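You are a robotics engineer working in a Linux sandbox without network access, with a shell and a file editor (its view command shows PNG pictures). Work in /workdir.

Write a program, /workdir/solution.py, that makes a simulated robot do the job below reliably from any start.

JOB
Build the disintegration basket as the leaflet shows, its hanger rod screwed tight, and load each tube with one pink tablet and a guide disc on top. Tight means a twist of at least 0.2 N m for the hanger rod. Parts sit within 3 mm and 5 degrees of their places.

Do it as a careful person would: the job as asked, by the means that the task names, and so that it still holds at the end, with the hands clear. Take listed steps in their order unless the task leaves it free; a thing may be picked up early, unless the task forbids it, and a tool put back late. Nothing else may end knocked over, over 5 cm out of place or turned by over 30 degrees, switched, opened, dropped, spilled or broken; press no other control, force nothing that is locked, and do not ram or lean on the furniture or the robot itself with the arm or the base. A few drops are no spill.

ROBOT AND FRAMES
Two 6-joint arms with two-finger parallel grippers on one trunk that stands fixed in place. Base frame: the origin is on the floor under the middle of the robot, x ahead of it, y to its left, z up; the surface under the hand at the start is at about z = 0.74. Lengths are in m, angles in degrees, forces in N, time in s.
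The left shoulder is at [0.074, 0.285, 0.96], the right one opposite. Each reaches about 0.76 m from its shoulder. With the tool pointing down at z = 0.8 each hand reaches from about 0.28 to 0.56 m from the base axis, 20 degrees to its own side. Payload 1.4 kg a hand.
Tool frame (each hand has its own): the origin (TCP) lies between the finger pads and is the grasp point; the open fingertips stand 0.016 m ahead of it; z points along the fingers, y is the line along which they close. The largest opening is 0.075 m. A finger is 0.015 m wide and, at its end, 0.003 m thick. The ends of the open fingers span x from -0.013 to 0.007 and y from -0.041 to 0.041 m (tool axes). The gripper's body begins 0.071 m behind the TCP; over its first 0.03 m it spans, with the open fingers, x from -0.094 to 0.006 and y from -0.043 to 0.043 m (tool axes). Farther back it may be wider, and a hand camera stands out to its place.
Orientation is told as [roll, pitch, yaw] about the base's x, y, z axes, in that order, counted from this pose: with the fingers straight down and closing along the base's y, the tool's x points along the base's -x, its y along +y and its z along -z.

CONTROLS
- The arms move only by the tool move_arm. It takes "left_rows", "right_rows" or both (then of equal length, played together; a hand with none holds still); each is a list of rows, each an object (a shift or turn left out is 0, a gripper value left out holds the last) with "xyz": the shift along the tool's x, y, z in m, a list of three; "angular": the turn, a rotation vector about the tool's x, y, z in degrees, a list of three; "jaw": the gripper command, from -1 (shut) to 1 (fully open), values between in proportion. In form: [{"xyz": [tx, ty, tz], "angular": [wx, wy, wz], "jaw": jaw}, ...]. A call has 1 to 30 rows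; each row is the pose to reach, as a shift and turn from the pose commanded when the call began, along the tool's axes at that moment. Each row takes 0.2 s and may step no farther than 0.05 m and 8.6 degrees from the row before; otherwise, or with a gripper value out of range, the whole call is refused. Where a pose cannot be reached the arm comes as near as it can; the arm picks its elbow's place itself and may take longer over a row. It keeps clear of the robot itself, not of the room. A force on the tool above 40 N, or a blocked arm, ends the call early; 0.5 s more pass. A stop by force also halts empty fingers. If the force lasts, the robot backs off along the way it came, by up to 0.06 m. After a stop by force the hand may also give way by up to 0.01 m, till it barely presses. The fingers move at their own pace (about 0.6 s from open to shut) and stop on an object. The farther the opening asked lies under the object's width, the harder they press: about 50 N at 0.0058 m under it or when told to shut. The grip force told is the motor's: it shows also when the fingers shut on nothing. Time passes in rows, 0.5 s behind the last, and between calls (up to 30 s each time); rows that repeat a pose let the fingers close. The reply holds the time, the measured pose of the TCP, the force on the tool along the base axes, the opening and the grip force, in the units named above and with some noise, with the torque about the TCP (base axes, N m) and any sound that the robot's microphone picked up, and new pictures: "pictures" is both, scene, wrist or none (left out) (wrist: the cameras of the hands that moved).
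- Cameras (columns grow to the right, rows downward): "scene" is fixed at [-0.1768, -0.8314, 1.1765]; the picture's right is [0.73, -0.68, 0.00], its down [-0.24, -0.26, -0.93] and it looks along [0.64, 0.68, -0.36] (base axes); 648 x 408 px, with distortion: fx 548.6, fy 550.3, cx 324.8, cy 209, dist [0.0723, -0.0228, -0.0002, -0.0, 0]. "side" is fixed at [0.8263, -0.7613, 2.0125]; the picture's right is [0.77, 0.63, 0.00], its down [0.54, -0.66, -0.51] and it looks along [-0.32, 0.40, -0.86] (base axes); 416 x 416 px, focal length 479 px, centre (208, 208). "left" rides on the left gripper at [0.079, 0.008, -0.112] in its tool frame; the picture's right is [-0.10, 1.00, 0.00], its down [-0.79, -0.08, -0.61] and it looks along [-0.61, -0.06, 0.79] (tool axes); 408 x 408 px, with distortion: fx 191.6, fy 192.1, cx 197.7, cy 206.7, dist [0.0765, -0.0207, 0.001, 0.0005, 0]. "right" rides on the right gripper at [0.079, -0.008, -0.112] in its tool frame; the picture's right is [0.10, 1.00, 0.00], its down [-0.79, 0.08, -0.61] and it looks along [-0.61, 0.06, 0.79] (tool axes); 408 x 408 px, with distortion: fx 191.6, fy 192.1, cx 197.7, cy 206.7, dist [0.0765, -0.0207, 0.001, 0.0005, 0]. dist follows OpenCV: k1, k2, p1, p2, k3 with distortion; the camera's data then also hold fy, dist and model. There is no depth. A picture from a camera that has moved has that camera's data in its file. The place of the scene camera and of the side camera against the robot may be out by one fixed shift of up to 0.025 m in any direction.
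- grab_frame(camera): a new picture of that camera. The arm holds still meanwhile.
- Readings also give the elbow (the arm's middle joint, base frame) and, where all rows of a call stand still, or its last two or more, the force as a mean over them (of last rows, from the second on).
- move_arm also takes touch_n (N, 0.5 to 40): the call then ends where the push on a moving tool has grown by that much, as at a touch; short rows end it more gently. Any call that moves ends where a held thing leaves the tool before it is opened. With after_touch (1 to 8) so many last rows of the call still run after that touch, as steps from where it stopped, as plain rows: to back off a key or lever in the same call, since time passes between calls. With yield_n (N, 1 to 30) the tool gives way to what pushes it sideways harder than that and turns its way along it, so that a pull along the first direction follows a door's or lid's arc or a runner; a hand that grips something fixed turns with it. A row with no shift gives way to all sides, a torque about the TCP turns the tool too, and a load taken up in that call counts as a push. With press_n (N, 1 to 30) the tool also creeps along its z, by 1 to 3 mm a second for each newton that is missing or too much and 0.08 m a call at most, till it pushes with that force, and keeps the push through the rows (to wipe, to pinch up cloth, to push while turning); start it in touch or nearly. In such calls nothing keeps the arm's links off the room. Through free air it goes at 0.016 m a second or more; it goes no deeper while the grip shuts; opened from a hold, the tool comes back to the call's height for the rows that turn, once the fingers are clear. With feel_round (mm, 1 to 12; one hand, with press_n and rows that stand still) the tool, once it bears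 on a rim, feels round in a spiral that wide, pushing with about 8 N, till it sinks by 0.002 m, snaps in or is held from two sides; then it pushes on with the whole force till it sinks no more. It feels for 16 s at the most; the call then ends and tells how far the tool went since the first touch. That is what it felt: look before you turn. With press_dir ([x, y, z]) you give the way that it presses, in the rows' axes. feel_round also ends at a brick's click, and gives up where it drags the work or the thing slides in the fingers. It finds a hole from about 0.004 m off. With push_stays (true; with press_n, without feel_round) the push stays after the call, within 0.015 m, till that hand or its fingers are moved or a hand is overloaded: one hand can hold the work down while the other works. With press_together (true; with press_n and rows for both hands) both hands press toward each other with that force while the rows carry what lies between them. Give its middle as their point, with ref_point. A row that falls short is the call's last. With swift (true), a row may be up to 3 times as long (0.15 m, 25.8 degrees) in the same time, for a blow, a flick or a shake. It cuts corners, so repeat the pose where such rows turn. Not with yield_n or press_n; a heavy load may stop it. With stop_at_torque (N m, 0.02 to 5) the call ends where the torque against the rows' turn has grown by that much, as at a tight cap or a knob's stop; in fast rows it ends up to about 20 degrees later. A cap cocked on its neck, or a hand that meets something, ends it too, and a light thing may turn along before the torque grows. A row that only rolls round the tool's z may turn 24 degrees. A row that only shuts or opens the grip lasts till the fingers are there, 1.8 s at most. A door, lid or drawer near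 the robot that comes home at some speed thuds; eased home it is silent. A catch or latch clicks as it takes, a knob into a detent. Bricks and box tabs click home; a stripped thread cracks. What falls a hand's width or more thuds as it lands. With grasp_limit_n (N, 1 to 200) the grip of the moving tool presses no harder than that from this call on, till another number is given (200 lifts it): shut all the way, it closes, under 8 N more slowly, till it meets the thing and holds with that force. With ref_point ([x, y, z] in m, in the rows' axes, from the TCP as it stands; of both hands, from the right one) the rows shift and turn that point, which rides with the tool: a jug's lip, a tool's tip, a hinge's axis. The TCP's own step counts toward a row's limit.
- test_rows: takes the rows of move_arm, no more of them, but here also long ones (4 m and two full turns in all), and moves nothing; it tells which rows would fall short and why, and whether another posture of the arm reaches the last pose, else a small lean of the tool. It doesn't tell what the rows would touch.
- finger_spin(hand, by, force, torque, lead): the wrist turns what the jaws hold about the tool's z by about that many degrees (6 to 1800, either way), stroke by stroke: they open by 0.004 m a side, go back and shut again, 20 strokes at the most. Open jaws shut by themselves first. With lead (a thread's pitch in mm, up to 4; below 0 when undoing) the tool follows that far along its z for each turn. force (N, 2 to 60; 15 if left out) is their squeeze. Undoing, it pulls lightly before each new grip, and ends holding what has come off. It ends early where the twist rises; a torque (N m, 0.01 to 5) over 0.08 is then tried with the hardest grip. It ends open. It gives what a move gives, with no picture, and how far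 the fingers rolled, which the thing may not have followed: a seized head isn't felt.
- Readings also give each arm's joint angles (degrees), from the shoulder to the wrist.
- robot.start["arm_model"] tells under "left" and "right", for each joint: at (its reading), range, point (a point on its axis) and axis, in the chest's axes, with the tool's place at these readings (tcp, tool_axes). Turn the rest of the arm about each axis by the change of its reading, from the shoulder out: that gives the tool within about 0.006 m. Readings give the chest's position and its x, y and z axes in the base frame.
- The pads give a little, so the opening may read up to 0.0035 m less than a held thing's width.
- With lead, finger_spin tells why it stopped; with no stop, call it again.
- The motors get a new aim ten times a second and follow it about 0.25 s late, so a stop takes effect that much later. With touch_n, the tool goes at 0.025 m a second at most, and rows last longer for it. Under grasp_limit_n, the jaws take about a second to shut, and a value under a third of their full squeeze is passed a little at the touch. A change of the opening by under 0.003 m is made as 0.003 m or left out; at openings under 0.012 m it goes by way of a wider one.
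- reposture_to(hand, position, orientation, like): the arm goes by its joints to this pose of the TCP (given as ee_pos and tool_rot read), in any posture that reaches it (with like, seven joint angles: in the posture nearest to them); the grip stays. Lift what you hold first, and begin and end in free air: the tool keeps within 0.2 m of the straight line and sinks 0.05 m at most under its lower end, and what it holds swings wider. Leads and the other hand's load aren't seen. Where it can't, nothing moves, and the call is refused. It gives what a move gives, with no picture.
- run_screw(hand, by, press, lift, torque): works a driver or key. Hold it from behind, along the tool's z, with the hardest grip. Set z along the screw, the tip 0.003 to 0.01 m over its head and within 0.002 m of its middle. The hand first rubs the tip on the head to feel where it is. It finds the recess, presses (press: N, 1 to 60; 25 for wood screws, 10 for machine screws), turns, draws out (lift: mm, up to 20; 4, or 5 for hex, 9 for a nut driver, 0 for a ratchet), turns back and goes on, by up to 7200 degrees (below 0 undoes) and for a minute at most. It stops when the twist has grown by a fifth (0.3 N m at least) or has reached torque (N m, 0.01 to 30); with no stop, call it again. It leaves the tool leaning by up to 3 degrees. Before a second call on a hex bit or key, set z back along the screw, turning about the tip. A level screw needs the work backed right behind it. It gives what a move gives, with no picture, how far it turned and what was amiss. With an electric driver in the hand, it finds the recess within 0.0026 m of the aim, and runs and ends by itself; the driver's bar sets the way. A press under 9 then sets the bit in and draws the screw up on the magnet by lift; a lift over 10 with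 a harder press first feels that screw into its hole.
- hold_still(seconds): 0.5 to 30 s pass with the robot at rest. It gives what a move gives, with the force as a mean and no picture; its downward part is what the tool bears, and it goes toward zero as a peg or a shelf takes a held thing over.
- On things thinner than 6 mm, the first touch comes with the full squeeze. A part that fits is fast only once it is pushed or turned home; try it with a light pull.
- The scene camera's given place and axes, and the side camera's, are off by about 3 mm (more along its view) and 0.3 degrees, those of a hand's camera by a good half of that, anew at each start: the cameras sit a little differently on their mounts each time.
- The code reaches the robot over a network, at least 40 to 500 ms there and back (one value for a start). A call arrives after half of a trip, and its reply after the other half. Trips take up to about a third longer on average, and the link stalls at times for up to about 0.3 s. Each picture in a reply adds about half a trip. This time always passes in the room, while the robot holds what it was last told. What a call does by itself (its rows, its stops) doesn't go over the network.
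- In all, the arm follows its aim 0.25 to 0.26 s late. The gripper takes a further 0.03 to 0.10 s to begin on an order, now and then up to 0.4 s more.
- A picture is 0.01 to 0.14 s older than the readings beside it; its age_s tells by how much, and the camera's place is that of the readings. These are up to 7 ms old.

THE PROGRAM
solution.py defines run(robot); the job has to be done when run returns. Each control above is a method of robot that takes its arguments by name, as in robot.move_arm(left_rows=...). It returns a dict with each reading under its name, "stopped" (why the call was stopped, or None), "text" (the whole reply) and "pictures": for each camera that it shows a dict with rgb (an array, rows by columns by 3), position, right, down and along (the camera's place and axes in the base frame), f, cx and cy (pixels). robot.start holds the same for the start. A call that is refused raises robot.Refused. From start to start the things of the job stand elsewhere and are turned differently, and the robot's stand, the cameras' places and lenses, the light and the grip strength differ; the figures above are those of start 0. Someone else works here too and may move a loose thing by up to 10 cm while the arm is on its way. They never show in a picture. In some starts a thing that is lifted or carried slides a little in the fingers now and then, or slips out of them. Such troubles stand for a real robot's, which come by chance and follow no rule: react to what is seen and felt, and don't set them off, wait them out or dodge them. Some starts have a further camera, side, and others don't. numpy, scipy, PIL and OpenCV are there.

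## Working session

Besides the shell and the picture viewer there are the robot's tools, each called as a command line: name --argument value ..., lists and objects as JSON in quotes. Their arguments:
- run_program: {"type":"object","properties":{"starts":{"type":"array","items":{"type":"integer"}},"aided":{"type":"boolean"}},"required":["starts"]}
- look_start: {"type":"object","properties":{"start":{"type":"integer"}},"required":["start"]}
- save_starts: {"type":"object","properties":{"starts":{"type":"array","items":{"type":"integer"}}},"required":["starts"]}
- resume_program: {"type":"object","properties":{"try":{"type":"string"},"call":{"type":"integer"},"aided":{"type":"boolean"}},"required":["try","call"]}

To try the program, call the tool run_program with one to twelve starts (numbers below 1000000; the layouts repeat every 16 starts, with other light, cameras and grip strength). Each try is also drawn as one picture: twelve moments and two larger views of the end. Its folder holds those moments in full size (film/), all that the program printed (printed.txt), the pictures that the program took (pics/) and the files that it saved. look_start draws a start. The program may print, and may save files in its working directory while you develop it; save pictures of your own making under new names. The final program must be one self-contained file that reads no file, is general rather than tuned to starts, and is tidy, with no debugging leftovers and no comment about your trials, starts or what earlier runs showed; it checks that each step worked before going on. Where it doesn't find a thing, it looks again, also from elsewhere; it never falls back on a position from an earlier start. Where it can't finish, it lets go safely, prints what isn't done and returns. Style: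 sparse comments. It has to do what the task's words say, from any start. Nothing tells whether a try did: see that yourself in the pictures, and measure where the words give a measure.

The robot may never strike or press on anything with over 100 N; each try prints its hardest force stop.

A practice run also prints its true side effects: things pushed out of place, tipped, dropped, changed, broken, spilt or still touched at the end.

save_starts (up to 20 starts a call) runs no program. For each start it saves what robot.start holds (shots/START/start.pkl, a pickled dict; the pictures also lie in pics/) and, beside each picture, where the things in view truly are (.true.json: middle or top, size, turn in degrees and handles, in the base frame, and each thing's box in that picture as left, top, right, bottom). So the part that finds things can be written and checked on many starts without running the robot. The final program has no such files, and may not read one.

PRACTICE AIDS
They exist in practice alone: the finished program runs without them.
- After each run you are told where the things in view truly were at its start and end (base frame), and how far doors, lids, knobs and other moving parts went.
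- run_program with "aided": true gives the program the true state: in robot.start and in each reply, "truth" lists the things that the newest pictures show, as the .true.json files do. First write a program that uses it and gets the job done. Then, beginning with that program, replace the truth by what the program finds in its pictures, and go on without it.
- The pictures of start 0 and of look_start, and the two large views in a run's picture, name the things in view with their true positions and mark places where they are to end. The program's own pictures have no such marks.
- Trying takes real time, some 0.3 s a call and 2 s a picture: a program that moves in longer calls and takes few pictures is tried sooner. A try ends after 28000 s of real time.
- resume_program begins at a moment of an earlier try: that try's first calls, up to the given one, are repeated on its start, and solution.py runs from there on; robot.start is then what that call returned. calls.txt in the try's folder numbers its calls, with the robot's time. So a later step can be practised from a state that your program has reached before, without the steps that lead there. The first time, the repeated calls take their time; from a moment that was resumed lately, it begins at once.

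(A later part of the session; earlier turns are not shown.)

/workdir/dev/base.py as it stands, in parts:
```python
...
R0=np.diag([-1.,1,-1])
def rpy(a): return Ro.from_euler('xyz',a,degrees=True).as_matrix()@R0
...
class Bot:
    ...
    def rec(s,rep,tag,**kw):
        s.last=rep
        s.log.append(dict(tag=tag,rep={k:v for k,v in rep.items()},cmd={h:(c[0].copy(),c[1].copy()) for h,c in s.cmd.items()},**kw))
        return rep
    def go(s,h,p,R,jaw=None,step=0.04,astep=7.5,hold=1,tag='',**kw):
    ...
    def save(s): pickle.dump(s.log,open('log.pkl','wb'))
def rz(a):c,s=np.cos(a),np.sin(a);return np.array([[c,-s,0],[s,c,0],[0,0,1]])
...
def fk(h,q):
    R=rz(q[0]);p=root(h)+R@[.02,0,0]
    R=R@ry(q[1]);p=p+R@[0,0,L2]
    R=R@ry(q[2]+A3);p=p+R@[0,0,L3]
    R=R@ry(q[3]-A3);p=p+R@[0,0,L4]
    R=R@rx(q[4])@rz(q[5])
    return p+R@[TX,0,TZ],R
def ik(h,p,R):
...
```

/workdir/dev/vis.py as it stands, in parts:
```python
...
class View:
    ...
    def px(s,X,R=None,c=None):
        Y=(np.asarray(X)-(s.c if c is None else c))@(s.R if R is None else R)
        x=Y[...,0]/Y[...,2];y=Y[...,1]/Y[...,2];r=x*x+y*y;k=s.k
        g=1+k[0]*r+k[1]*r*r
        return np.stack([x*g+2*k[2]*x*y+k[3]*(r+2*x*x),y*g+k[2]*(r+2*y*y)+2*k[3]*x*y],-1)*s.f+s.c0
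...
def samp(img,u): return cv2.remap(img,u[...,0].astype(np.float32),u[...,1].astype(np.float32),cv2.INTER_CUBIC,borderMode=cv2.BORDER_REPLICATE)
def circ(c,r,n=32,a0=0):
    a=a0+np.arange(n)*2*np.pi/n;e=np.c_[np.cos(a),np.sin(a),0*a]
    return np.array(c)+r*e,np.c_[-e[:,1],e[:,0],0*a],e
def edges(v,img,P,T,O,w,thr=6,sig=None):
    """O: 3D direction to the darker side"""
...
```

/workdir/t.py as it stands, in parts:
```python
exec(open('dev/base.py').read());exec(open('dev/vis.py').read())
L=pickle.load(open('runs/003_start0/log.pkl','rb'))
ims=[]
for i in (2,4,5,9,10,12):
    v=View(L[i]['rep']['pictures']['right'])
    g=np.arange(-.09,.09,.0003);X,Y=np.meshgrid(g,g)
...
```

View /workdir/v/a.png

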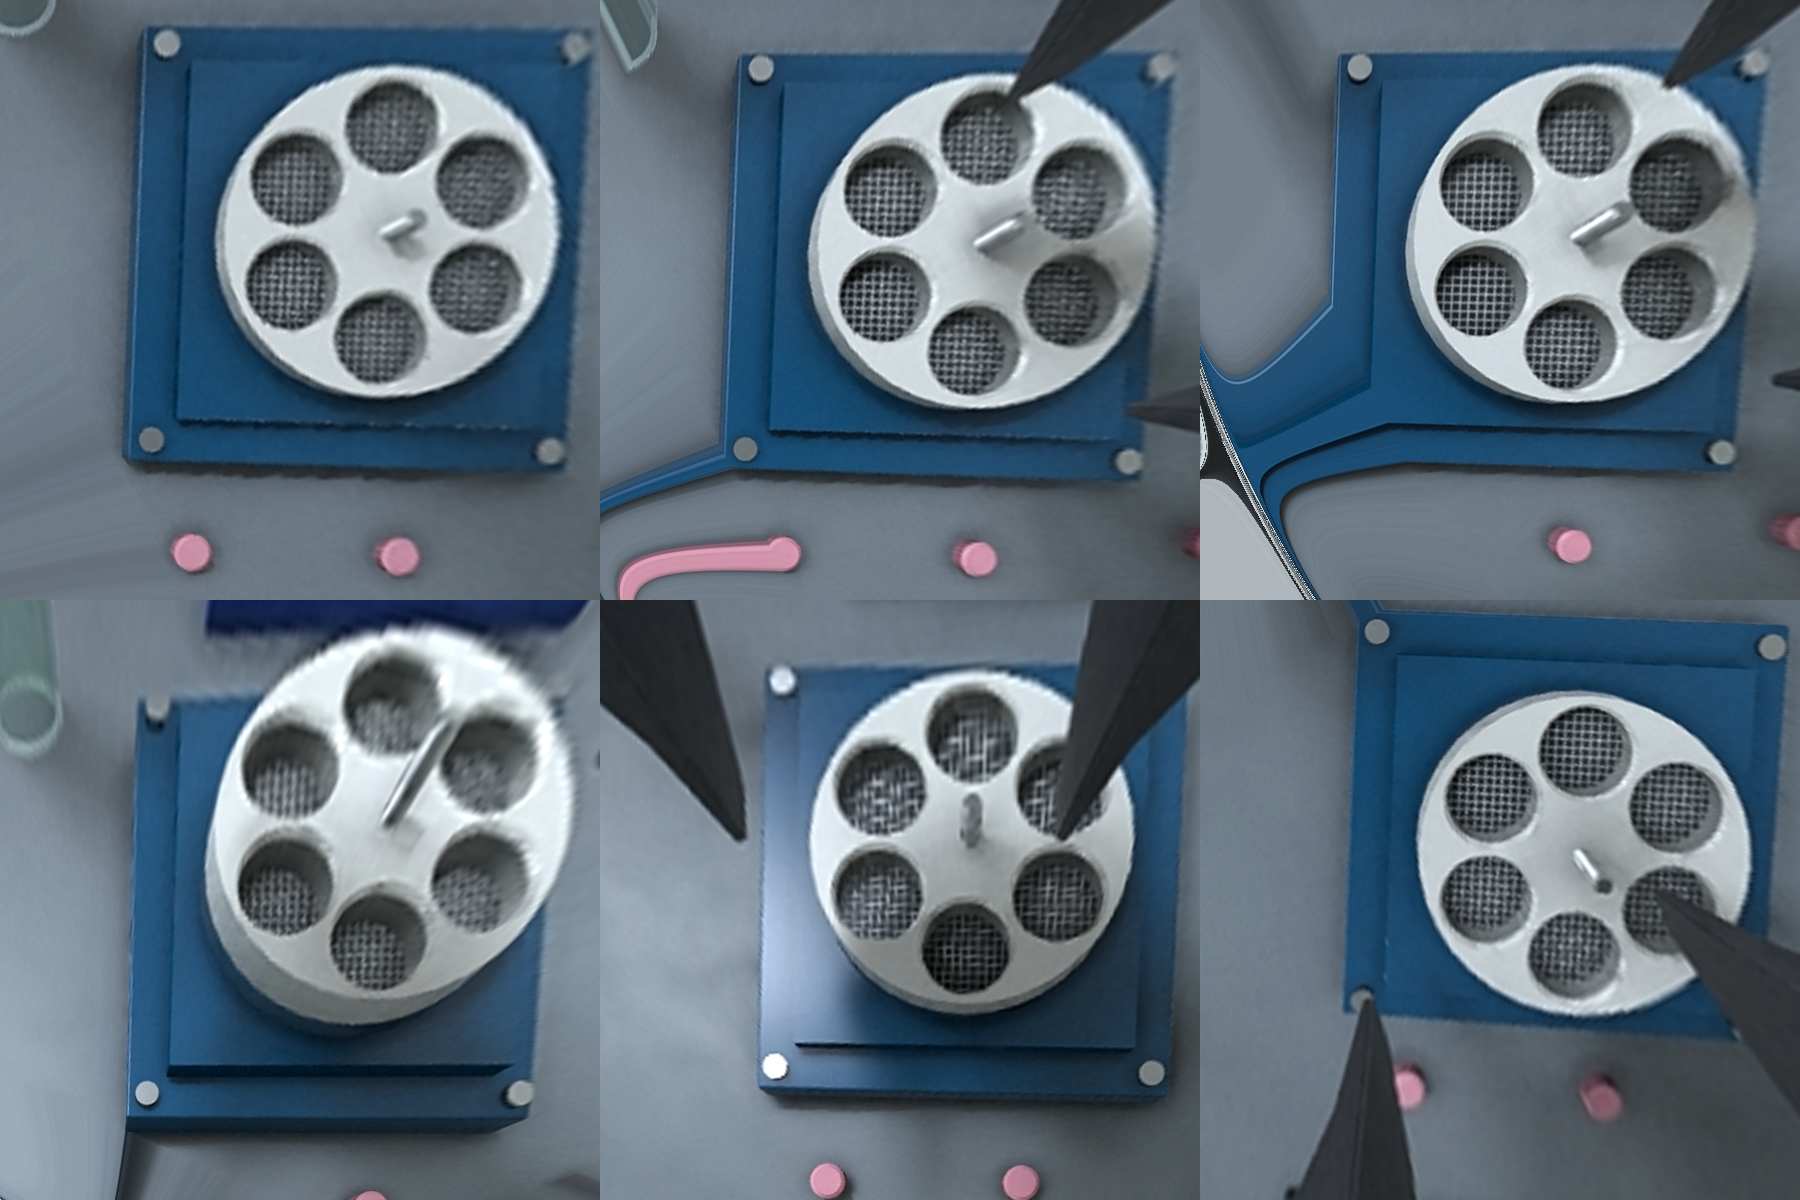

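```bash
cd /workdir; cat > fitp.py <<'EOF'
exec(open('dev/base.py').read());exec(open('dev/vis.py').read())
L=pickle.load(open('runs/003_start0/log.pkl','rb'))
Z=.77
def coarse(v):
    g=np.arange(-.12,.12,.0015);X,Y=np.meshgrid(g,g)
    im=samp(v.grey,v.px(np.stack([X+.55,Y-.11,X*0+Z],-1)))
    best=(-1,)
    for sc in(.9,1,1.1):
      t=np.arange(-38,39)*.0015/sc;x,y=np.meshgrid(t,t)
      for a in np.radians(np.arange(0,60,6)):
        T=(np.hypot(x,y)<.05)*1.
        for k in range(6):T[np.hypot(x-.032*np.cos(a+k*np.pi/3),y-.032*np.sin(a+k*np.pi/3))<.0137]=0
        m=cv2.matchTemplate(im,T.astype(np.float32),cv2.TM_CCOEFF_NORMED);_,s,_,(i,j)=cv2.minMaxLoc(m)
        if s>best[0]:best=(s,g[i+38]+.55,g[j+38]-.11,a,sc)
    return best
D=dict(Rh=.032,rn=.014,rf=.0135,zf=-.0005,Ro=.05,th=.008,sd=.064,sz=-.02,sr=.004,bias=0.)
def model(D,cam):
    P=[];T=[];O=[];K=[]
    for k in range(6):
        a=np.pi/2+k*np.pi/3;c=np.array([np.cos(a),np.sin(a),0])*D['Rh']
        p,t,e=circ(c,1,24);far=e@(cam-c)<0
        p=c+e*np.where(far,D['rf'],D['rn'])[:,None];p[:,2]=np.where(far,D['zf'],0)
        P+=[p];T+=[t];O+=[-e];K+=[far*1]
    p,t,e=circ([0,0,0],D['Ro'],72);near=((cam-p)*e).sum(1)>0;p[near,2]=-D['th']
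    P+=[p];T+=[t];O+=[e];K+=[2+near]
    for sx in(-1,1):
        for sy in(-1,1):
            p,t,e=circ([sx*D['sd'],sy*D['sd'],D['sz']],D['sr'],10);P+=[p];T+=[t];O+=[e];K+=[np.full(10,4)]
    return [np.concatenate(a) for a in(P,T,O,K)]
def pose(v,x): return Ro.from_rotvec(x[:3]).as_matrix()@v.R,v.c+x[3:]
def refine(v,D,ws,kinds=(0,1,2,3,4)):
    for w in ws:
        P,T,O,K=model(D,v.c);cam=v.c.copy()
        u,n,g,m=edges(v,v.grey,P,T,O,w);g&=np.isin(K,kinds)
        f=lambda x:np.r_[((v.px(P,*pose(v,x))-u)*n).sum(1)[g]+D['bias'],x[:3]/.1]
        r=least_squares(f,np.zeros(6),loss='cauchy',f_scale=max(.25,w/8),x_scale=[1,1,1,.1,.1,.1])
        v.R,v.c=pose(v,r.x)
    v.obs=(cam,u,n,g,K)
    return r.fun[:-3],K[g]
if __name__=='__main__':
  V=[]
  for i,l in enumerate(L):
    if 'right' not in l['rep']['pictures'] or l['tag'][0] not in 'ps' or i in(6,7): continue
    v=View(l['rep']['pictures']['right']);s,x,y,a,sc=coarse(v)
    a=(a-np.pi/2+np.pi/6)%(np.pi/3)-np.pi/6
    v.R=rz(-a)@v.R;v.c=rz(-a)@(v.c-[x,y,Z])/sc;v.i=i
    r,K=refine(v,D,[4,3,2,2],(0,1,2,3));print(i,round(s,2),x,y,np.degrees(a),sc,np.median(abs(r)));V.append(v)
  # screws from the picture
  D.update(sd=.066,sz=-.02)
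  ims=[]
  for v in V[:6]:
    g=np.arange(-.09,.09,.0003);X,Y=np.meshgrid(g,g)
    ims.append(samp(v.rgb,v.px(np.stack([X,-Y,X*0-.02],-1))))
  cv2.imwrite('v/a.png',np.vstack([np.hstack(ims[:3]),np.hstack(ims[3:])])[...,::-1].astype(np.uint8))
  pickle.dump([(v.i,v.R,v.c) for v in V],open('v/init.pkl','wb'))
  # triangulate screws
  obs=[]
  for v in V:
    r=v.rgb;m=((r[...,0]>.62*r[...,2])&(v.grey>60)).astype(np.uint8);n,lab,st,ce=cv2.connectedComponentsWithStats(m)
    for sx in(-1,1):
      for sy in(-1,1):
        u=v.px([sx*.066,sy*.066,-.02]);k=np.linalg.norm(ce-u,axis=1).argmin()
        if np.linalg.norm(ce[k]-u)<12 and 10<st[k,4]<300: obs.append((v,sx,sy,ce[k]))
  f=lambda x:np.concatenate([v.px([sx*x[0],sy*x[1],x[2]])-u for v,sx,sy,u in obs])
  r=least_squares(f,[.066,.066,-.02],loss='cauchy');print(len(obs),r.x,np.median(abs(r.fun)))
EOF
python3 fitp.py
```

```text
1 0.88 0.5575000000000001 -0.09799999999999988 -1.2722218725854067e-14 1 0.15492682750253484
2 0.86 0.5560000000000002 -0.10099999999999988 -1.2722218725854067e-14 1 0.1582002215138869
3 0.83 0.5545000000000002 -0.10399999999999988 -1.2722218725854067e-14 1 0.160839292215263
4 0.76 0.5545000000000002 -0.10399999999999988 -1.2722218725854067e-14 1 0.2094073476398004
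5 0.77 0.5530000000000002 -0.10249999999999988 -1.2722218725854067e-14 1 0.27481161972417445
8 0.58 0.5620000000000002 -0.10249999999999988 -5.999999999999996 1.1 0.16691788557428427
9 0.68 0.5560000000000002 -0.09799999999999988 -1.2722218725854067e-14 1.1 0.1733503680719042
10 0.65 0.5515000000000001 -0.10399999999999988 -1.2722218725854067e-14 1 0.2133733785534469
11 0.74 0.5530000000000002 -0.10549999999999989 -1.2722218725854067e-14 1 0.17189582717117372
12 0.78 0.5545000000000002 -0.10699999999999989 -5.999999999999996 1 0.2678399396591068
13 0.85 0.5575000000000001 -0.10099999999999988 -1.2722218725854067e-14 1 0.161171774864168
21 0.84 0.5545000000000002 -0.10249999999999988 -1.2722218725854067e-14 1 0.1954560901397363
9 [ 0.0654  0.0655 -0.0143] 0.16700044122718616
```

```bash
cd /workdir; cat > fitp2.py <<'EOF'
exec(open('fitp.py').read().split("if __name__")[0])
V=[]
for i,R,c in pickle.load(open('v/init.pkl','rb')):
    v=View(L[i]['rep']['pictures']['right']);v.R,v.c,v.i=R,c,i;V.append(v)
D.update(sd=.0655,sz=-.0143)
keys=['rn','rf','zf','Ro','th','sd','sz','sr','bias']
for it in range(4):
    for v in V: refine(v,D,[2,1.5])
    def f(x):
        E=dict(D);E.update(zip(keys,x[:len(keys)]));o=[]
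        for k,v in enumerate(V):
            cam,u,n,g,K=v.obs;P=model(E,cam)[0]
            o.append(((v.px(P,*pose(v,x[len(keys)+6*k:][:6]))-u)*n).sum(1)[g]+E['bias'])
        return np.concatenate(o)
    r=least_squares(f,np.r_[[D[k] for k in keys],np.zeros(6*len(V))],loss='cauchy',f_scale=.2,x_scale='jac',max_nfev=15)
    D.update(zip(keys,r.x))
    for k,v in enumerate(V): v.R,v.c=pose(v,r.x[len(keys)+6*k:][:6])
    K=np.concatenate([v.obs[4][v.obs[3]] for v in V])
    print({k:round(float(x)*1000,2) for k,x in D.items()},[np.median(abs(r.fun[K==k])).round(3) for k in range(5)])
out=[(v.i,v.R,v.c,v.R0,v.cr) for v in V]
v0=V[-1]
for i,l in enumerate(L):
    if l['tag'][0]=='j':
        v=View(l['rep']['pictures']['right']);A=v0.R@v0.R0.T;v.R=A@v.R;v.c=v0.c+A@(v.c-v0.cr)
        refine(v,D,[4,2,1.5,1.5]);out.append((i,v.R,v.c,v.R0,v.cr))
pickle.dump((D,out),open('v/poses.pkl','wb'))
for i,R,c,R0_,cr in out[:12]+out[12::6]:
    print(i,L[i]['tag'],Ro.from_matrix(R@R0_.T).as_rotvec(degrees=True).round(2),((cr-c)*1000).round(1),L[i]['rep']['right_joint angles'])
EOF
time python3 fitp2.py
```

```text
{'Rh': 32.0, 'rn': 14.31, 'rf': 13.93, 'zf': -0.86, 'Ro': 49.75, 'th': 6.0, 'sd': 65.12, 'sz': -15.0, 'sr': 4.09, 'bias': 87.06} [np.float64(0.178), np.float64(0.085), np.float64(0.097), np.float64(0.131), np.float64(0.133)]
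{'Rh': 32.0, 'rn': 14.39, 'rf': 13.83, 'zf': -1.01, 'Ro': 49.67, 'th': 6.62, 'sd': 65.05, 'sz': -15.17, 'sr': 4.12, 'bias': 24.57} [np.float64(0.194), np.float64(0.078), np.float64(0.093), np.float64(0.123), np.float64(0.112)]
{'Rh': 32.0, 'rn': 14.39, 'rf': 13.83, 'zf': -1.02, 'Ro': 49.67, 'th': 6.63, 'sd': 65.04, 'sz': -15.18, 'sr': 4.12, 'bias': 21.9} [np.float64(0.198), np.float64(0.075), np.float64(0.092), np.float64(0.113), np.float64(0.105)]
{'Rh': 32.0, 'rn': 14.39, 'rf': 13.83, 'zf': -1.02, 'Ro': 49.67, 'th': 6.63, 'sd': 65.04, 'sz': -15.18, 'sr': 4.12, 'bias': 22.19} [np.float64(0.195), np.float64(0.075), np.float64(0.091), np.float64(0.117), np.float64(0.105)]
1 p0 [-2.07  2.12  1.41] [ 549.4 -103.2  758. ] [20.7, 40.2, 0.0, 57.0, 57.5, 90.3, 0.9]
2 p1 [-2.13  2.07  1.67] [ 549.5 -104.3  759.9] [20.6, 45.9, 0.0, 62.2, 51.5, 90.1, 0.8]
3 p2 [-2.17  2.23  1.75] [ 549.3 -105.7  759.9] [20.6, 53.2, 0.0, 57.5, 53.7, 90.2, 0.8]
4 p3 [-2.32  2.24  1.74] [ 549.6 -106.2  761.8] [20.1, 54.7, 0.0, 62.5, 42.5, 89.9, 0.1]
5 p4 [-2.47  2.24  1.56] [ 549.  -104.8  763.4] [20.2, 56.2, 0.0, 63.2, 35.2, 90.0, 0.2]
8 p7 [-3.06  2.48  1.27] [ 552.3 -103.5  767.7] [28.0, 39.9, 0.0, 97.9, 8.2, 121.5, 38.2]
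9 p8 [-2.26  1.79  1.34] [ 547.4 -104.9  765.1] [14.9, 40.9, 0.0, 93.4, 14.8, 62.9, -37.4]
10 p9 [-2.02  2.12  1.75] [ 542.3 -105.6  761.9] [22.1, 61.2, 0.0, 49.5, 64.9, 80.5, -67.3]
11 p10 [-1.93  2.2   1.96] [ 548.9 -105.9  760.7] [20.8, 62.1, 0.0, 48.1, 59.8, 89.8, 0.5]
12 p11 [-1.89  2.27  2.12] [ 553.1 -112.3  767.5] [19.2, 61.6, 0.0, 49.7, 68.7, 99.8, 88.9]
13 p12 [-2.38  2.17  1.51] [ 549.6 -106.6  759.2] [20.6, 46.5, 0.0, 58.3, 55.8, 90.5, 0.9]
21 s [-2.13  2.16  1.72] [ 549.1 -105.2  761. ] [20.7, 53.3, 0.0, 56.0, 50.9, 90.0, 0.7]
22 j0 [-2.21  2.13  1.47] [ 548.7 -103.8  760.7] [21.1, 53.5, 0.0, 55.8, 50.8, 90.2, 0.8]
28 j0 [-2.3   2.11  1.8 ] [ 549.6 -106.   761.2] [21.8, 53.5, 0.0, 56.3, 50.4, 90.2, 0.6]
34 j0 [-2.23  2.08  1.72] [ 549.8 -105.9  761.3] [19.8, 53.5, 0.0, 56.2, 50.4, 90.2, 0.6]
40 j0 [-2.17  2.14  1.47] [ 549.  -103.6  761.3] [19.8, 53.5, 0.0, 56.2, 50.4, 90.2, 0.6]
47 j1 [-2.16  2.12  1.58] [ 548.5 -104.3  761. ] [20.6, 54.4, 0.0, 56.8, 49.9, 90.3, 0.7]
53 j1 [-2.15  2.09  1.71] [ 549.1 -105.3  761.6] [20.4, 54.6, 0.0, 55.6, 50.8, 90.2, 0.7]
59 j1 [-2.15  2.07  1.5 ] [ 549.  -103.7  761.3] [20.7, 52.3, 0.0, 56.3, 50.3, 90.3, 0.8]
65 j1 [-2.23  2.12  1.64] [ 549.  -104.7  761.3] [20.6, 52.6, 0.0, 56.8, 49.8, 90.2, 0.7]
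72 j2 [-2.15  2.14  1.6 ] [ 549.1 -104.   761. ] [20.7, 53.2, 0.0, 57.5, 50.3, 90.3, 0.8]
78 j2 [-2.25  2.22  1.57] [ 548.9 -104.5  761.4] [20.7, 53.3, 0.0, 56.5, 50.1, 90.3, 0.8]
84 j2 [-2.18  2.05  1.65] [ 549.  -104.6  761.3] [20.7, 53.3, 0.0, 55.6, 50.2, 90.2, 0.8]
91 j3 [-2.14  2.1   1.62] [ 549.  -104.4  761.3] [20.7, 53.4, 0.0, 55.9, 50.9, 90.2, 0.8]
97 j3 [-2.21  2.11  1.67] [ 549.2 -104.9  761.5] [20.7, 53.5, 0.0, 56.5, 50.9, 90.2, 0.8]
103 j3 [-2.19  2.11  1.59] [ 549.  -104.3  761.6] [20.7, 53.6, 0.0, 56.2, 49.6, 90.3, 0.8]
109 j3 [-2.22  2.18  1.63] [ 549.2 -104.5  761.5] [20.7, 53.5, 0.0, 56.6, 49.1, 90.3, 0.8]
116 j4 [-2.26  2.24  1.52] [ 548.6 -104.3  761.3] [20.8, 53.5, 0.0, 55.9, 50.5, 91.8, 0.7]
122 j4 [-2.24  2.14  1.59] [ 549.2 -104.5  761.4] [20.7, 53.6, 0.0, 55.6, 50.7, 90.9, 0.7]
128 j4 [-2.31  2.11  1.6 ] [ 549.  -105.   761.2] [20.6, 53.5, 0.0, 56.4, 50.2, 88.9, 0.8]
134 j4 [-2.18  2.13  1.6 ] [ 549.1 -105.1  761.2] [20.7, 53.5, 0.0, 56.1, 50.4, 89.7, 0.7]
141 j5 [-2.18  2.09  1.68] [ 549.5 -105.   761.6] [20.7, 53.5, 0.0, 56.1, 50.2, 90.0, 2.0]
147 j5 [-2.17  2.17  1.58] [ 549.  -105.   761.3] [20.7, 53.6, 0.0, 56.2, 50.1, 90.2, 1.0]
153 j5 [-2.2   2.13  1.66] [ 549.  -104.4  761.1] [20.7, 53.6, 0.0, 55.9, 50.3, 90.1, -0.6]
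real	0m16.694s
user	0m19.651s
sys	0m0.172s
```

```bash
cd /workdir; cat > fite.py <<'EOF'
exec(open('dev/base.py').read());exec(open('dev/vis.py').read())
np.set_printoptions(precision=2,suppress=True,linewidth=200)
L=pickle.load(open('runs/003_start0/log.pkl','rb'))
D,out=pickle.load(open('v/poses.pkl','rb'))
CP,CR=np.array([.0793,-.0082,-.1116]),Ro.from_euler('ZYX',[84.41,-.03,-37.72],degrees=True).as_matrix()
Q=[]
for i,R,c,Rr,cr in out:
    T=Rr@CR.T;Q.append(ik('right',cr-T@CP,T))
Q=np.array(Q)
def res(x,idx):
    o=[]
    for k in idx:
        i,R,c,Rr,cr=out[k]
        p,T=fk('right',Q[k]+np.r_[0,x[:5]])
        Rw=rz(x[8])@R;cw=rz(x[8])@c*(1+x[9])+x[5:8]
        o.append(np.r_[(T.T@(cw-p)-CP-x[10:13])*1000,Ro.from_matrix(T.T@Rw@CR.T).as_rotvec(degrees=True)*3])
    return np.array(o)
r=least_squares(lambda x:np.r_[res(x,range(12)).ravel(),x[10:13]/.002],np.r_[np.zeros(5),.55,-.1,.76,0,0,0,0,0])
x=r.x;print(np.degrees(x[:5]),x[5:8]*1000,np.degrees(x[8]),x[9]*100,x[10:]*1000);print(res(x,range(12)))
# per-joint hidden error in the small steps
for k in range(12,len(out)):
    i,R,c,Rr,cr=out[k]
    Rw=rz(x[8])@R;cw=rz(x[8])@c*(1+x[9])+x[5:8];T=Rw@CR.T
    q=ik('right',cw-T@(CP+x[10:13]),T);j=int(L[i]['tag'][1])
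    if j in(0,1,3,4):print(L[i]['tag'],np.degrees(Q[k][j]).round(2),np.degrees(q-Q[k]-np.r_[0,x[:5]]),res(x,[k])[0][:3])
EOF
python3 fite.py
```

```text
[ 0.24  0.12  2.47  1.05 -1.12] [ 540.7  -114.56  764.98] -0.9313292377979719 -3.0573819549325907 [1.13 0.07 2.23]
[[ 0.43 -1.42 -0.6  -0.53 -0.31  0.64]
 [ 0.28 -0.42  0.11 -0.36 -0.41  0.05]
 [-0.24  0.62 -0.15 -0.18  0.07  0.09]
 [-0.12  1.07 -0.2  -0.01  0.25 -0.27]
 [ 0.2  -0.68 -0.11  0.24  0.42 -0.22]
 [-0.54 -0.85  0.84  0.29  0.21 -0.72]
 [-0.83  0.18 -0.6   0.38  0.64 -0.51]
 [ 0.83 -0.54 -0.17 -0.18 -0.07  0.75]
 [-0.21  0.57  0.57 -0.66 -0.22 -0.14]
 [ 0.64 -0.18  0.51 -0.76 -0.03 -0.04]
 [-0.29  1.7   0.08  0.43  0.12  0.37]
 [ 0.12 -0.03  0.27 -0.48 -0.14 -0.02]]
j0 21.09 [-0.22 -0.08  0.12 -0.08 -0.08 -0.  ] [ 0.15 -1.5  -0.08]
j0 21.65 [-0.24 -0.04  0.1  -0.07 -0.07 -0.03] [ 0.2  -1.65  0.15]
j0 22.16 [-0.17 -0.15  0.41 -0.33 -0.06 -0.04] [ 0.55 -1.24  0.55]
j0 22.1 [-0.12  0.06  0.04 -0.07 -0.11 -0.03] [ 0.18 -0.81  0.64]
j0 21.97 [ 0.02 -0.04  0.17 -0.17 -0.05  0.01] [0.19 0.21 0.44]
j0 21.96 [ 0.03  0.08 -0.11  0.06 -0.01  0.01] [-0.12  0.26  0.14]
j0 21.8 [ 0.11 -0.07  0.21 -0.15 -0.04 -0.02] [0.3  0.75 0.27]
j0 21.63 [ 0.12 -0.05  0.15 -0.13 -0.02  0.03] [0.15 0.94 0.22]
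j0 21.43 [ 0.1   0.05 -0.03  0.   -0.07 -0.  ] [-0.04  0.77  0.22]
j0 21.11 [ 0.09 -0.1   0.25 -0.18 -0.07  0.01] [0.35 0.77 0.25]
j0 20.88 [ 0.02 -0.06  0.21 -0.16 -0.16 -0.05] [0.32 0.2  0.42]
j0 20.33 [ 0.09 -0.12  0.32 -0.27 -0.09  0.01] [0.35 0.78 0.47]
j0 19.82 [ 0.12 -0.26  0.55 -0.4   0.04  0.05] [0.65 0.89 0.26]
j0 19.39 [ 0.12 -0.05  0.16 -0.1  -0.    0.04] [0.25 0.95 0.22]
j0 19.37 [ 0.15 -0.11  0.24 -0.18  0.01  0.03] [0.23 1.11 0.11]
j0 19.65 [-0.14 -0.12  0.31 -0.2  -0.01  0.01] [ 0.52 -0.95  0.28]
j0 19.63 [-0.11 -0.07  0.18 -0.12 -0.03 -0.01] [ 0.3  -0.78  0.19]
j0 19.69 [-0.17 -0.08  0.22 -0.14 -0.05 -0.03] [ 0.4  -1.18  0.23]
j0 19.81 [-0.21 -0.22  0.5  -0.36 -0.05 -0.  ] [ 0.69 -1.44  0.36]
j0 20.05 [-0.13 -0.06  0.18 -0.16  0.03  0.02] [ 0.25 -0.92  0.3 ]
j0 20.37 [-0.21 -0.16  0.4  -0.31 -0.08 -0.04] [ 0.57 -1.46  0.5 ]
j0 20.58 [-0.18 -0.15  0.32 -0.2  -0.05 -0.03] [ 0.5  -1.31  0.11]
j1 53.57 [-0.25 -0.17  0.43 -0.3  -0.16 -0.08] [ 0.67 -1.74  0.42]
j1 53.94 [-0.1  -0.12  0.24 -0.14  0.02  0.  ] [ 0.36 -0.71 -0.01]
j1 54.11 [-0.16  0.   -0.01 -0.07 -0.1  -0.03] [-0.16 -1.1   0.17]
j1 54.32 [-0.15 -0.07  0.12 -0.12 -0.05 -0.01] [ 0.07 -1.05  0.06]
j1 54.49 [-0.16 -0.12  0.27 -0.23 -0.1  -0.02] [ 0.33 -1.07  0.3 ]
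j1 54.49 [-0.13 -0.08  0.25 -0.2   0.    0.02] [ 0.38 -0.82  0.43]
j1 54.47 [-0.14 -0.09  0.3  -0.26 -0.03  0.01] [ 0.44 -0.92  0.58]
j1 54.38 [-0.17 -0.1   0.33 -0.25 -0.06 -0.06] [ 0.55 -1.26  0.59]
j1 54.4 [-0.01 -0.09  0.29 -0.31 -0.09 -0.01] [0.23 0.03 0.68]
j1 53.96 [-0.15  0.07  0.02 -0.04 -0.06 -0.03] [ 0.21 -1.06  0.56]
j1 53.99 [-0.17 -0.01  0.14 -0.11 -0.08 -0.01] [ 0.34 -1.13  0.48]
j1 53.36 [-0.16 -0.13  0.4  -0.31 -0.14 -0.03] [ 0.6  -1.01  0.62]
j1 52.7 [-0.16 -0.16  0.49 -0.39 -0.08 -0.06] [ 0.75 -1.13  0.82]
j1 52.08 [-0.17 -0.05  0.3  -0.24 -0.13 -0.08] [ 0.56 -1.21  0.79]
j1 52.1 [-0.22 -0.29  0.61 -0.46 -0.13 -0.04] [ 0.75 -1.46  0.4 ]
j1 52.08 [-0.2  -0.16  0.45 -0.32 -0.14 -0.04] [ 0.73 -1.38  0.59]
j1 52.09 [-0.22 -0.2   0.46 -0.32 -0.23 -0.11] [ 0.67 -1.54  0.35]
j1 52.15 [-0.14 -0.18  0.36 -0.31  0.05 -0.  ] [ 0.34 -1.01  0.25]
j1 52.11 [-0.21 -0.22  0.43 -0.3  -0.17 -0.06] [ 0.54 -1.43  0.16]
j1 52.31 [-0.09 -0.13  0.31 -0.28 -0.03  0.01] [ 0.32 -0.54  0.41]
j1 52.38 [-0.07 -0.1   0.27 -0.23 -0.06 -0.05] [ 0.34 -0.51  0.4 ]
j1 52.68 [-0.04  0.    0.02 -0.01  0.01 -0.01] [ 0.08 -0.29  0.09]
j3 50.8 [-0.12 -0.18  0.41 -0.34 -0.13 -0.05] [ 0.46 -0.82  0.43]
j3 51.03 [-0.2  -0.16  0.37 -0.33 -0.07  0.  ] [ 0.4  -1.28  0.43]
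j3 51.42 [-0.04 -0.07  0.26 -0.24 -0.13 -0.04] [ 0.34 -0.22  0.59]
j3 51.79 [-0.12 -0.11  0.28 -0.22 -0.06 -0.01] [ 0.34 -0.79  0.35]
j3 51.7 [-0.07 -0.1   0.26 -0.19 -0.04  0.01] [ 0.38 -0.44  0.31]
j3 51.68 [-0.06 -0.12  0.28 -0.21 -0.05 -0.  ] [ 0.36 -0.38  0.27]
j3 50.92 [-0.04 -0.1   0.34 -0.31 -0.05 -0.02] [ 0.42 -0.26  0.71]
j3 50.92 [-0.03 -0.11  0.34 -0.3  -0.04 -0.02] [ 0.4  -0.22  0.59]
j3 50.97 [-0.17 -0.09  0.26 -0.23 -0.11 -0.04] [ 0.34 -1.18  0.48]
j3 51.21 [-0.13 -0.16  0.33 -0.26 -0.15 -0.05] [ 0.36 -0.88  0.23]
j3 50.55 [-0.08 -0.03  0.17 -0.18 -0.12 -0.11] [ 0.19 -0.63  0.55]
j3 49.9 [-0.15 -0.08  0.22 -0.19 -0.06  0.01] [ 0.29 -0.97  0.37]
j3 49.47 [-0.13 -0.14  0.39 -0.32 -0.11 -0.05] [ 0.5  -0.91  0.55]
j3 49.2 [-0.15 -0.14  0.38 -0.32 -0.12 -0.04] [ 0.48 -1.03  0.55]
j3 49.27 [-0.17 -0.04  0.17 -0.11 -0.15 -0.09] [ 0.35 -1.22  0.33]
j3 49.17 [-0.11 -0.16  0.44 -0.32 -0.12 -0.09] [ 0.65 -0.87  0.52]
j3 49.17 [-0.12 -0.2   0.48 -0.34 -0.11 -0.08] [ 0.67 -0.93  0.42]
j3 49.11 [-0.09 -0.15  0.34 -0.23 -0.14 -0.06] [ 0.5  -0.64  0.19]
j3 49.13 [-0.09 -0.13  0.33 -0.21 -0.1  -0.06] [ 0.55 -0.67  0.29]
j3 49.28 [-0.07 -0.04  0.18 -0.13 -0.07 -0.06] [ 0.34 -0.53  0.37]
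j3 49.41 [ 0.01 -0.14  0.42 -0.33 -0.04 -0.01] [0.61 0.14 0.62]
j3 49.53 [-0.12 -0.11  0.46 -0.36 -0.11 -0.07] [ 0.82 -0.88  1.  ]
j4 0.59 [-0.09 -0.11  0.33 -0.28 -0.1  -0.03] [ 0.42 -0.56  0.55]
j4 1.02 [-0.07 -0.04  0.12 -0.06 -0.15 -0.02] [ 0.28 -0.38  0.13]
j4 1.81 [-0.14  0.09 -0.01 -0.03 -0.06  0.01] [ 0.14 -0.9   0.64]
j4 1.75 [-0.06  0.    0.06 -0.05 -0.04  0.01] [ 0.17 -0.36  0.28]
j4 1.75 [-0.05 -0.01  0.09 -0.07 -0.02  0.02] [ 0.2  -0.3   0.27]
j4 1.49 [-0.09  0.11 -0.   -0.02 -0.11  0.01] [ 0.24 -0.48  0.73]
j4 1.45 [-0.09 -0.06  0.21 -0.2  -0.06 -0.02] [ 0.28 -0.58  0.49]
j4 1.19 [-0.05 -0.1   0.24 -0.17 -0.09 -0.05] [ 0.32 -0.36  0.21]
j4 0.93 [-0.09 -0.16  0.43 -0.32 -0.05 -0.01] [ 0.63 -0.63  0.53]
j4 0.94 [-0.09 -0.01  0.13 -0.1  -0.02  0.02] [ 0.27 -0.54  0.39]
j4 0.33 [-0.05 -0.01  0.04 -0.06 -0.14 -0.08] [ 0.02 -0.4   0.2 ]
j4 -0.2 [-0.13 -0.22  0.47 -0.34 -0.08 -0.06] [ 0.61 -0.99  0.26]
j4 -0.62 [-0.08 -0.14  0.31 -0.24 -0.13 -0.08] [ 0.38 -0.57  0.27]
j4 -1.06 [-0.04  0.01  0.04 -0.04  0.07  0.01] [ 0.12 -0.31  0.25]
j4 -1.06 [-0.04 -0.03  0.12 -0.11  0.05 -0.  ] [ 0.18 -0.37  0.28]
j4 -1.02 [-0.04 -0.1   0.27 -0.2  -0.   -0.01] [ 0.39 -0.28  0.3 ]
j4 -1.03 [-0.04 -0.11  0.28 -0.21 -0.01 -0.02] [ 0.37 -0.31  0.29]
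j4 -0.73 [-0.07 -0.03  0.18 -0.15 -0.08 -0.01] [ 0.32 -0.45  0.47]
j4 -0.73 [-0.09  0.03  0.07 -0.08 -0.09 -0.04] [ 0.19 -0.62  0.48]
j4 -0.23 [-0.11 -0.06  0.17 -0.15 -0.13 -0.01] [ 0.22 -0.64  0.32]
j4 -0.23 [-0.05 -0.08  0.21 -0.18 -0.08  0.03] [ 0.25 -0.2   0.31]
j4 0.01 [-0.07 -0.14  0.33 -0.23 -0.06  0.02] [ 0.49 -0.42  0.27]
```

```bash
cd /workdir; cat > dev/e3.py <<'EOF'
def run(robot):
    b=Bot(robot);h='right'
    np.set_printoptions(precision=2,suppress=True,linewidth=200)
    def show(tag):
        p,R=b.pose(h);qc=ik(h,*b.cmd[h]);q=ik(h,p,R)
        print('>>',tag,b.last['time'],(p-b.cmd[h][0])*1000,np.degrees(q-qc),b.last[h+'_wrist_force'])
    def path(ps,tag,**kw):
        p0,Rc=b.cmd[h]
        rows=[{'xyz':list(map(float,Rc.T@(p-p0))),'angular':list(map(float,Ro.from_matrix(Rc.T@R).as_rotvec(degrees=True)))} for p,R in ps]
        b.cmd[h]=list(ps[-1]);b.rec(robot.move_arm(right_rows=rows,**kw),tag);show(tag)
    b.go('left',[0.33,0.30,0.97],rpy([0,0,0]),tag='l0')
    P=np.array([0.54,-0.115,0.86]);R=rpy([0,-20,20]);up=np.array([0,0,1.])
    b.go(h,P+.04*up,R)
    b.go(h,P,R);show('go')
    for k in range(8): b.rec(robot.hold_still(seconds=.5),'h');show('hold')
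    b.rec(robot.hold_still(seconds=10),'h');show('hold10')
    for k in range(8): path([(P,R)],'still row')
    path([(P,R)]*30,'still rows')
    for k in range(20): path([(P-up*.001*(k+1),R)],'1mm')
    for rep in range(2):
        b.go(h,P+.02*up,R)
        for k in range(6): path([(P+.02*up-up*.005*(k+(i+1)/10),R) for i in range(10)],'slow5mm')
    rng=np.random.default_rng(0)
    for rep in range(6):
        b.go(h,P+.02*up,R)
        T=P+rng.normal(size=3)*.003
        b.go(h,T,R);show('plain')
        q=ik(h,T,R);A=np.radians([.4,.9,.9,.7,.4,.4])
        path([fk(h,q+A*(1-i/24)*[1,1,-1,-1][i%4]) for i in range(25)],'dither')
    for rep in range(5):
        b.go(h,P+.02*up,R)
        T=P+rng.normal(size=3)*.003
        b.go(h,T,R)
        for k in range(6):
            e=T-b.pose(h)[0];print('>> servo',e*1000)
            b.go(h,b.cmd[h][0]+.8*e,R,hold=0)
    b.save()
EOF
cat dev/base.py dev/e3.py > solution.py
```

```text
(no output)
```

run_program --starts '[0]'

```text
start 0: the program ran to its end; ended at 168 s after 113 calls; force stops 0; side effects: none; picture: runs/004_start0/film.png
truly, at the start (base frame, m): basket tube middle [0.68, 0.086, 0.779], turned 146.0 degrees; pink test tablet middle [0.734, -0.351, 0.743], turned -115.0 degrees; guide disc middle [0.542, -0.288, 0.759], turned -98.0 degrees; basket tube middle [0.439, -0.025, 0.779], turned 42.0 degrees; pink test tablet middle [0.368, -0.539, 0.743], turned -32.0 degrees; guide disc middle [0.536, -0.334, 0.759], turned -98.0 degrees; basket tube middle [0.34, -0.152, 0.779], turned 23.0 degrees; pink test tablet middle [0.504, -0.211, 0.743], turned -119.0 degrees; guide disc middle [0.529, -0.379, 0.759], turned -98.0 degrees; basket tube middle [0.628, 0.224, 0.779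], turned -88.0 degrees; pink test tablet middle [0.573, -0.21, 0.743], turned 88.0 degrees; guide disc middle [0.523, -0.425, 0.759], turned -98.0 degrees; basket tube middle [0.448, 0.175, 0.753], turned -107.0 degrees; pink test tablet middle [0.404, -0.155, 0.743], turned 12.0 degrees; guide disc middle [0.517, -0.47, 0.759], turned -98.0 degrees; basket tube middle [0.554, 0.061, 0.787], turned 120.0 degrees
truly, at the end (base frame, m): basket tube middle [0.68, 0.086, 0.779], turned 146.0 degrees; pink test tablet middle [0.734, -0.351, 0.743], turned -115.0 degrees; guide disc middle [0.542, -0.288, 0.759], turned -98.0 degrees; basket tube middle [0.439, -0.025, 0.779], turned 42.0 degrees; pink test tablet middle [0.368, -0.539, 0.743], turned -32.0 degrees; guide disc middle [0.536, -0.334, 0.759], turned -98.0 degrees; basket tube middle [0.34, -0.152, 0.779], turned 23.0 degrees; pink test tablet middle [0.504, -0.211, 0.743], turned -119.0 degrees; guide disc middle [0.529, -0.379, 0.759], turned -98.0 degrees; basket tube middle [0.628, 0.224, 0.779], turned -88.0 degrees; pink test tablet middle [0.573, -0.21, 0.743], turned 88.0 degrees; guide disc middle [0.523, -0.425, 0.759], turned -98.0 degrees; basket tube middle [0.448, 0.175, 0.753], turned -107.0 degrees; pink test tablet middle [0.404, -0.155, 0.743], turned 12.0 degrees; guide disc middle [0.517, -0.47, 0.759], turned -98.0 degrees; basket tube middle [0.554, 0.061, 0.787], turned 120.0 degrees
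t 156.9 cmd [ 0.54 -0.12  0.86] err [-0.5  -1.01 -4.21] rot [-0.17  0.47 -0.1 ] F [-1.6, -0.7, -1.0] w 0.075 J [21.0, 49.9, 0.0, 60.8, 49.9, 90.3, 1.0] 
>> servo [0.23 0.43 2.16]
 right t 157.7 cmd [ 0.54 -0.12  0.86] err [ 1.21 -0.35 -1.64] rot [-0.03  0.09 -0.1 ] F [-0.8, -0.5, -0.7] w 0.075 J [21.0, 49.8, 0.0, 60.0, 50.3, 90.3, 1.0] 
>> servo [-1.67 -0.57 -2.14]
 right t 158.5 cmd [ 0.54 -0.12  0.86] err [ 0.54 -0.39 -1.83] rot [-0.14  0.38  0.  ] F [9.2, 3.3, -0.6] w 0.075 J [21.1, 49.6, 0.0, 60.7, 50.0, 90.3, 1.1] 
>> servo [ 0.33 -0.07 -0.24]
 right t 159.3 cmd [ 0.54 -0.12  0.86] err [-0.03 -0.53 -2.13] rot [-0.14  0.38 -0.1 ] F [3.5, 1.5, 0.4] w 0.075 J [21.1, 49.7, 0.0, 60.7, 50.0, 90.3, 1.1] 
>> servo [0.63 0.13 0.26]
 right t 160.1 cmd [ 0.54 -0.12  0.86] err [-0.43 -0.73 -2.44] rot [-0.14  0.38 -0.1 ] F [-0.7, 0.2, -0.8] w 0.075 J [21.1, 49.7, 0.0, 60.7, 50.0, 90.3, 1.0] 
>> servo [0.53 0.23 0.36]
 right t 160.9 cmd [ 0.54 -0.12  0.86] err [-0.86 -0.92 -2.63] rot [-0.14  0.38 -0.1 ] F [0.4, -0.1, -0.8] w 0.075 J [21.1, 49.7, 0.0, 60.7, 50.0, 90.3, 1.1] 
 right t 161.9 cmd [ 0.54 -0.12  0.88] err [1.5 0.3 3.2] rot [ 0.17 -0.47 -0.1 ] F [-1.5, 0.1, 0.3] w 0.075 J [21.1, 49.5, 0.0, 56.1, 53.9, 90.3, 1.0] 
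 right t 162.9 cmd [ 0.54 -0.12  0.86] err [ 0.83 -0.37  0.38] rot [-0.07  0.19 -0.1 ] F [2.6, 0.2, 0.3] w 0.075 J [21.1, 49.7, 0.0, 60.8, 49.6, 90.3, 1.1] 
>> servo [-0.83  0.37 -0.38]
 right t 163.7 cmd [ 0.54 -0.12  0.86] err [ 1.39 -0.47  0.68] rot [-0.07  0.19  0.  ] F [3.0, 1.4, 0.3] w 0.075 J [21.1, 49.7, 0.0, 60.8, 49.6, 90.3, 1.1] 
>> servo [-0.73  0.17 -0.38]
 right t 164.5 cmd [ 0.54 -0.12  0.86] err [ 0.28 -1.11 -1.32] rot [-0.14  0.38  0.  ] F [3.4, 1.8, -0.9] w 0.075 J [21.1, 49.5, 0.0, 61.6, 49.3, 90.4, 1.1] 
>> servo [0.97 0.67 1.92]
 right t 165.3 cmd [ 0.54 -0.11  0.86] err [ 0.6  -0.85 -0.26] rot [-0.03  0.09  0.  ] F [-2.3, -0.8, -0.2] w 0.075 J [21.1, 49.5, 0.0, 61.1, 49.5, 90.4, 1.1] 
>> servo [-0.13 -0.13 -0.68]
 right t 166.1 cmd [ 0.54 -0.11  0.86] err [ 0.8  -0.64  0.59] rot [0.09 0.03 0.03] F [3.2, 0.6, -0.5] w 0.075 J [21.1, 49.5, 0.0, 61.1, 49.5, 90.4, 1.1] 
>> servo [-0.23 -0.23 -0.98]
 right t 166.9 cmd [ 0.54 -0.11  0.86] err [ 1.18 -0.36  1.17] rot [0.09 0.03 0.03] F [1.8, 0.9, 0.7] w 0.075 J [21.1, 49.6, 0.0, 61.1, 49.4, 90.4, 1.1] 
>> servo [-0.43 -0.33 -0.78]
 right t 167.7 cmd [ 0.54 -0.12  0.86] err [ 1.23 -0.6   0.69] rot [0.05 0.13 0.03] F [3.7, 0.1, 0.9] w 0.075 J [21.1, 49.5, 0.0, 61.3, 49.3, 90.3, 1.1]
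```

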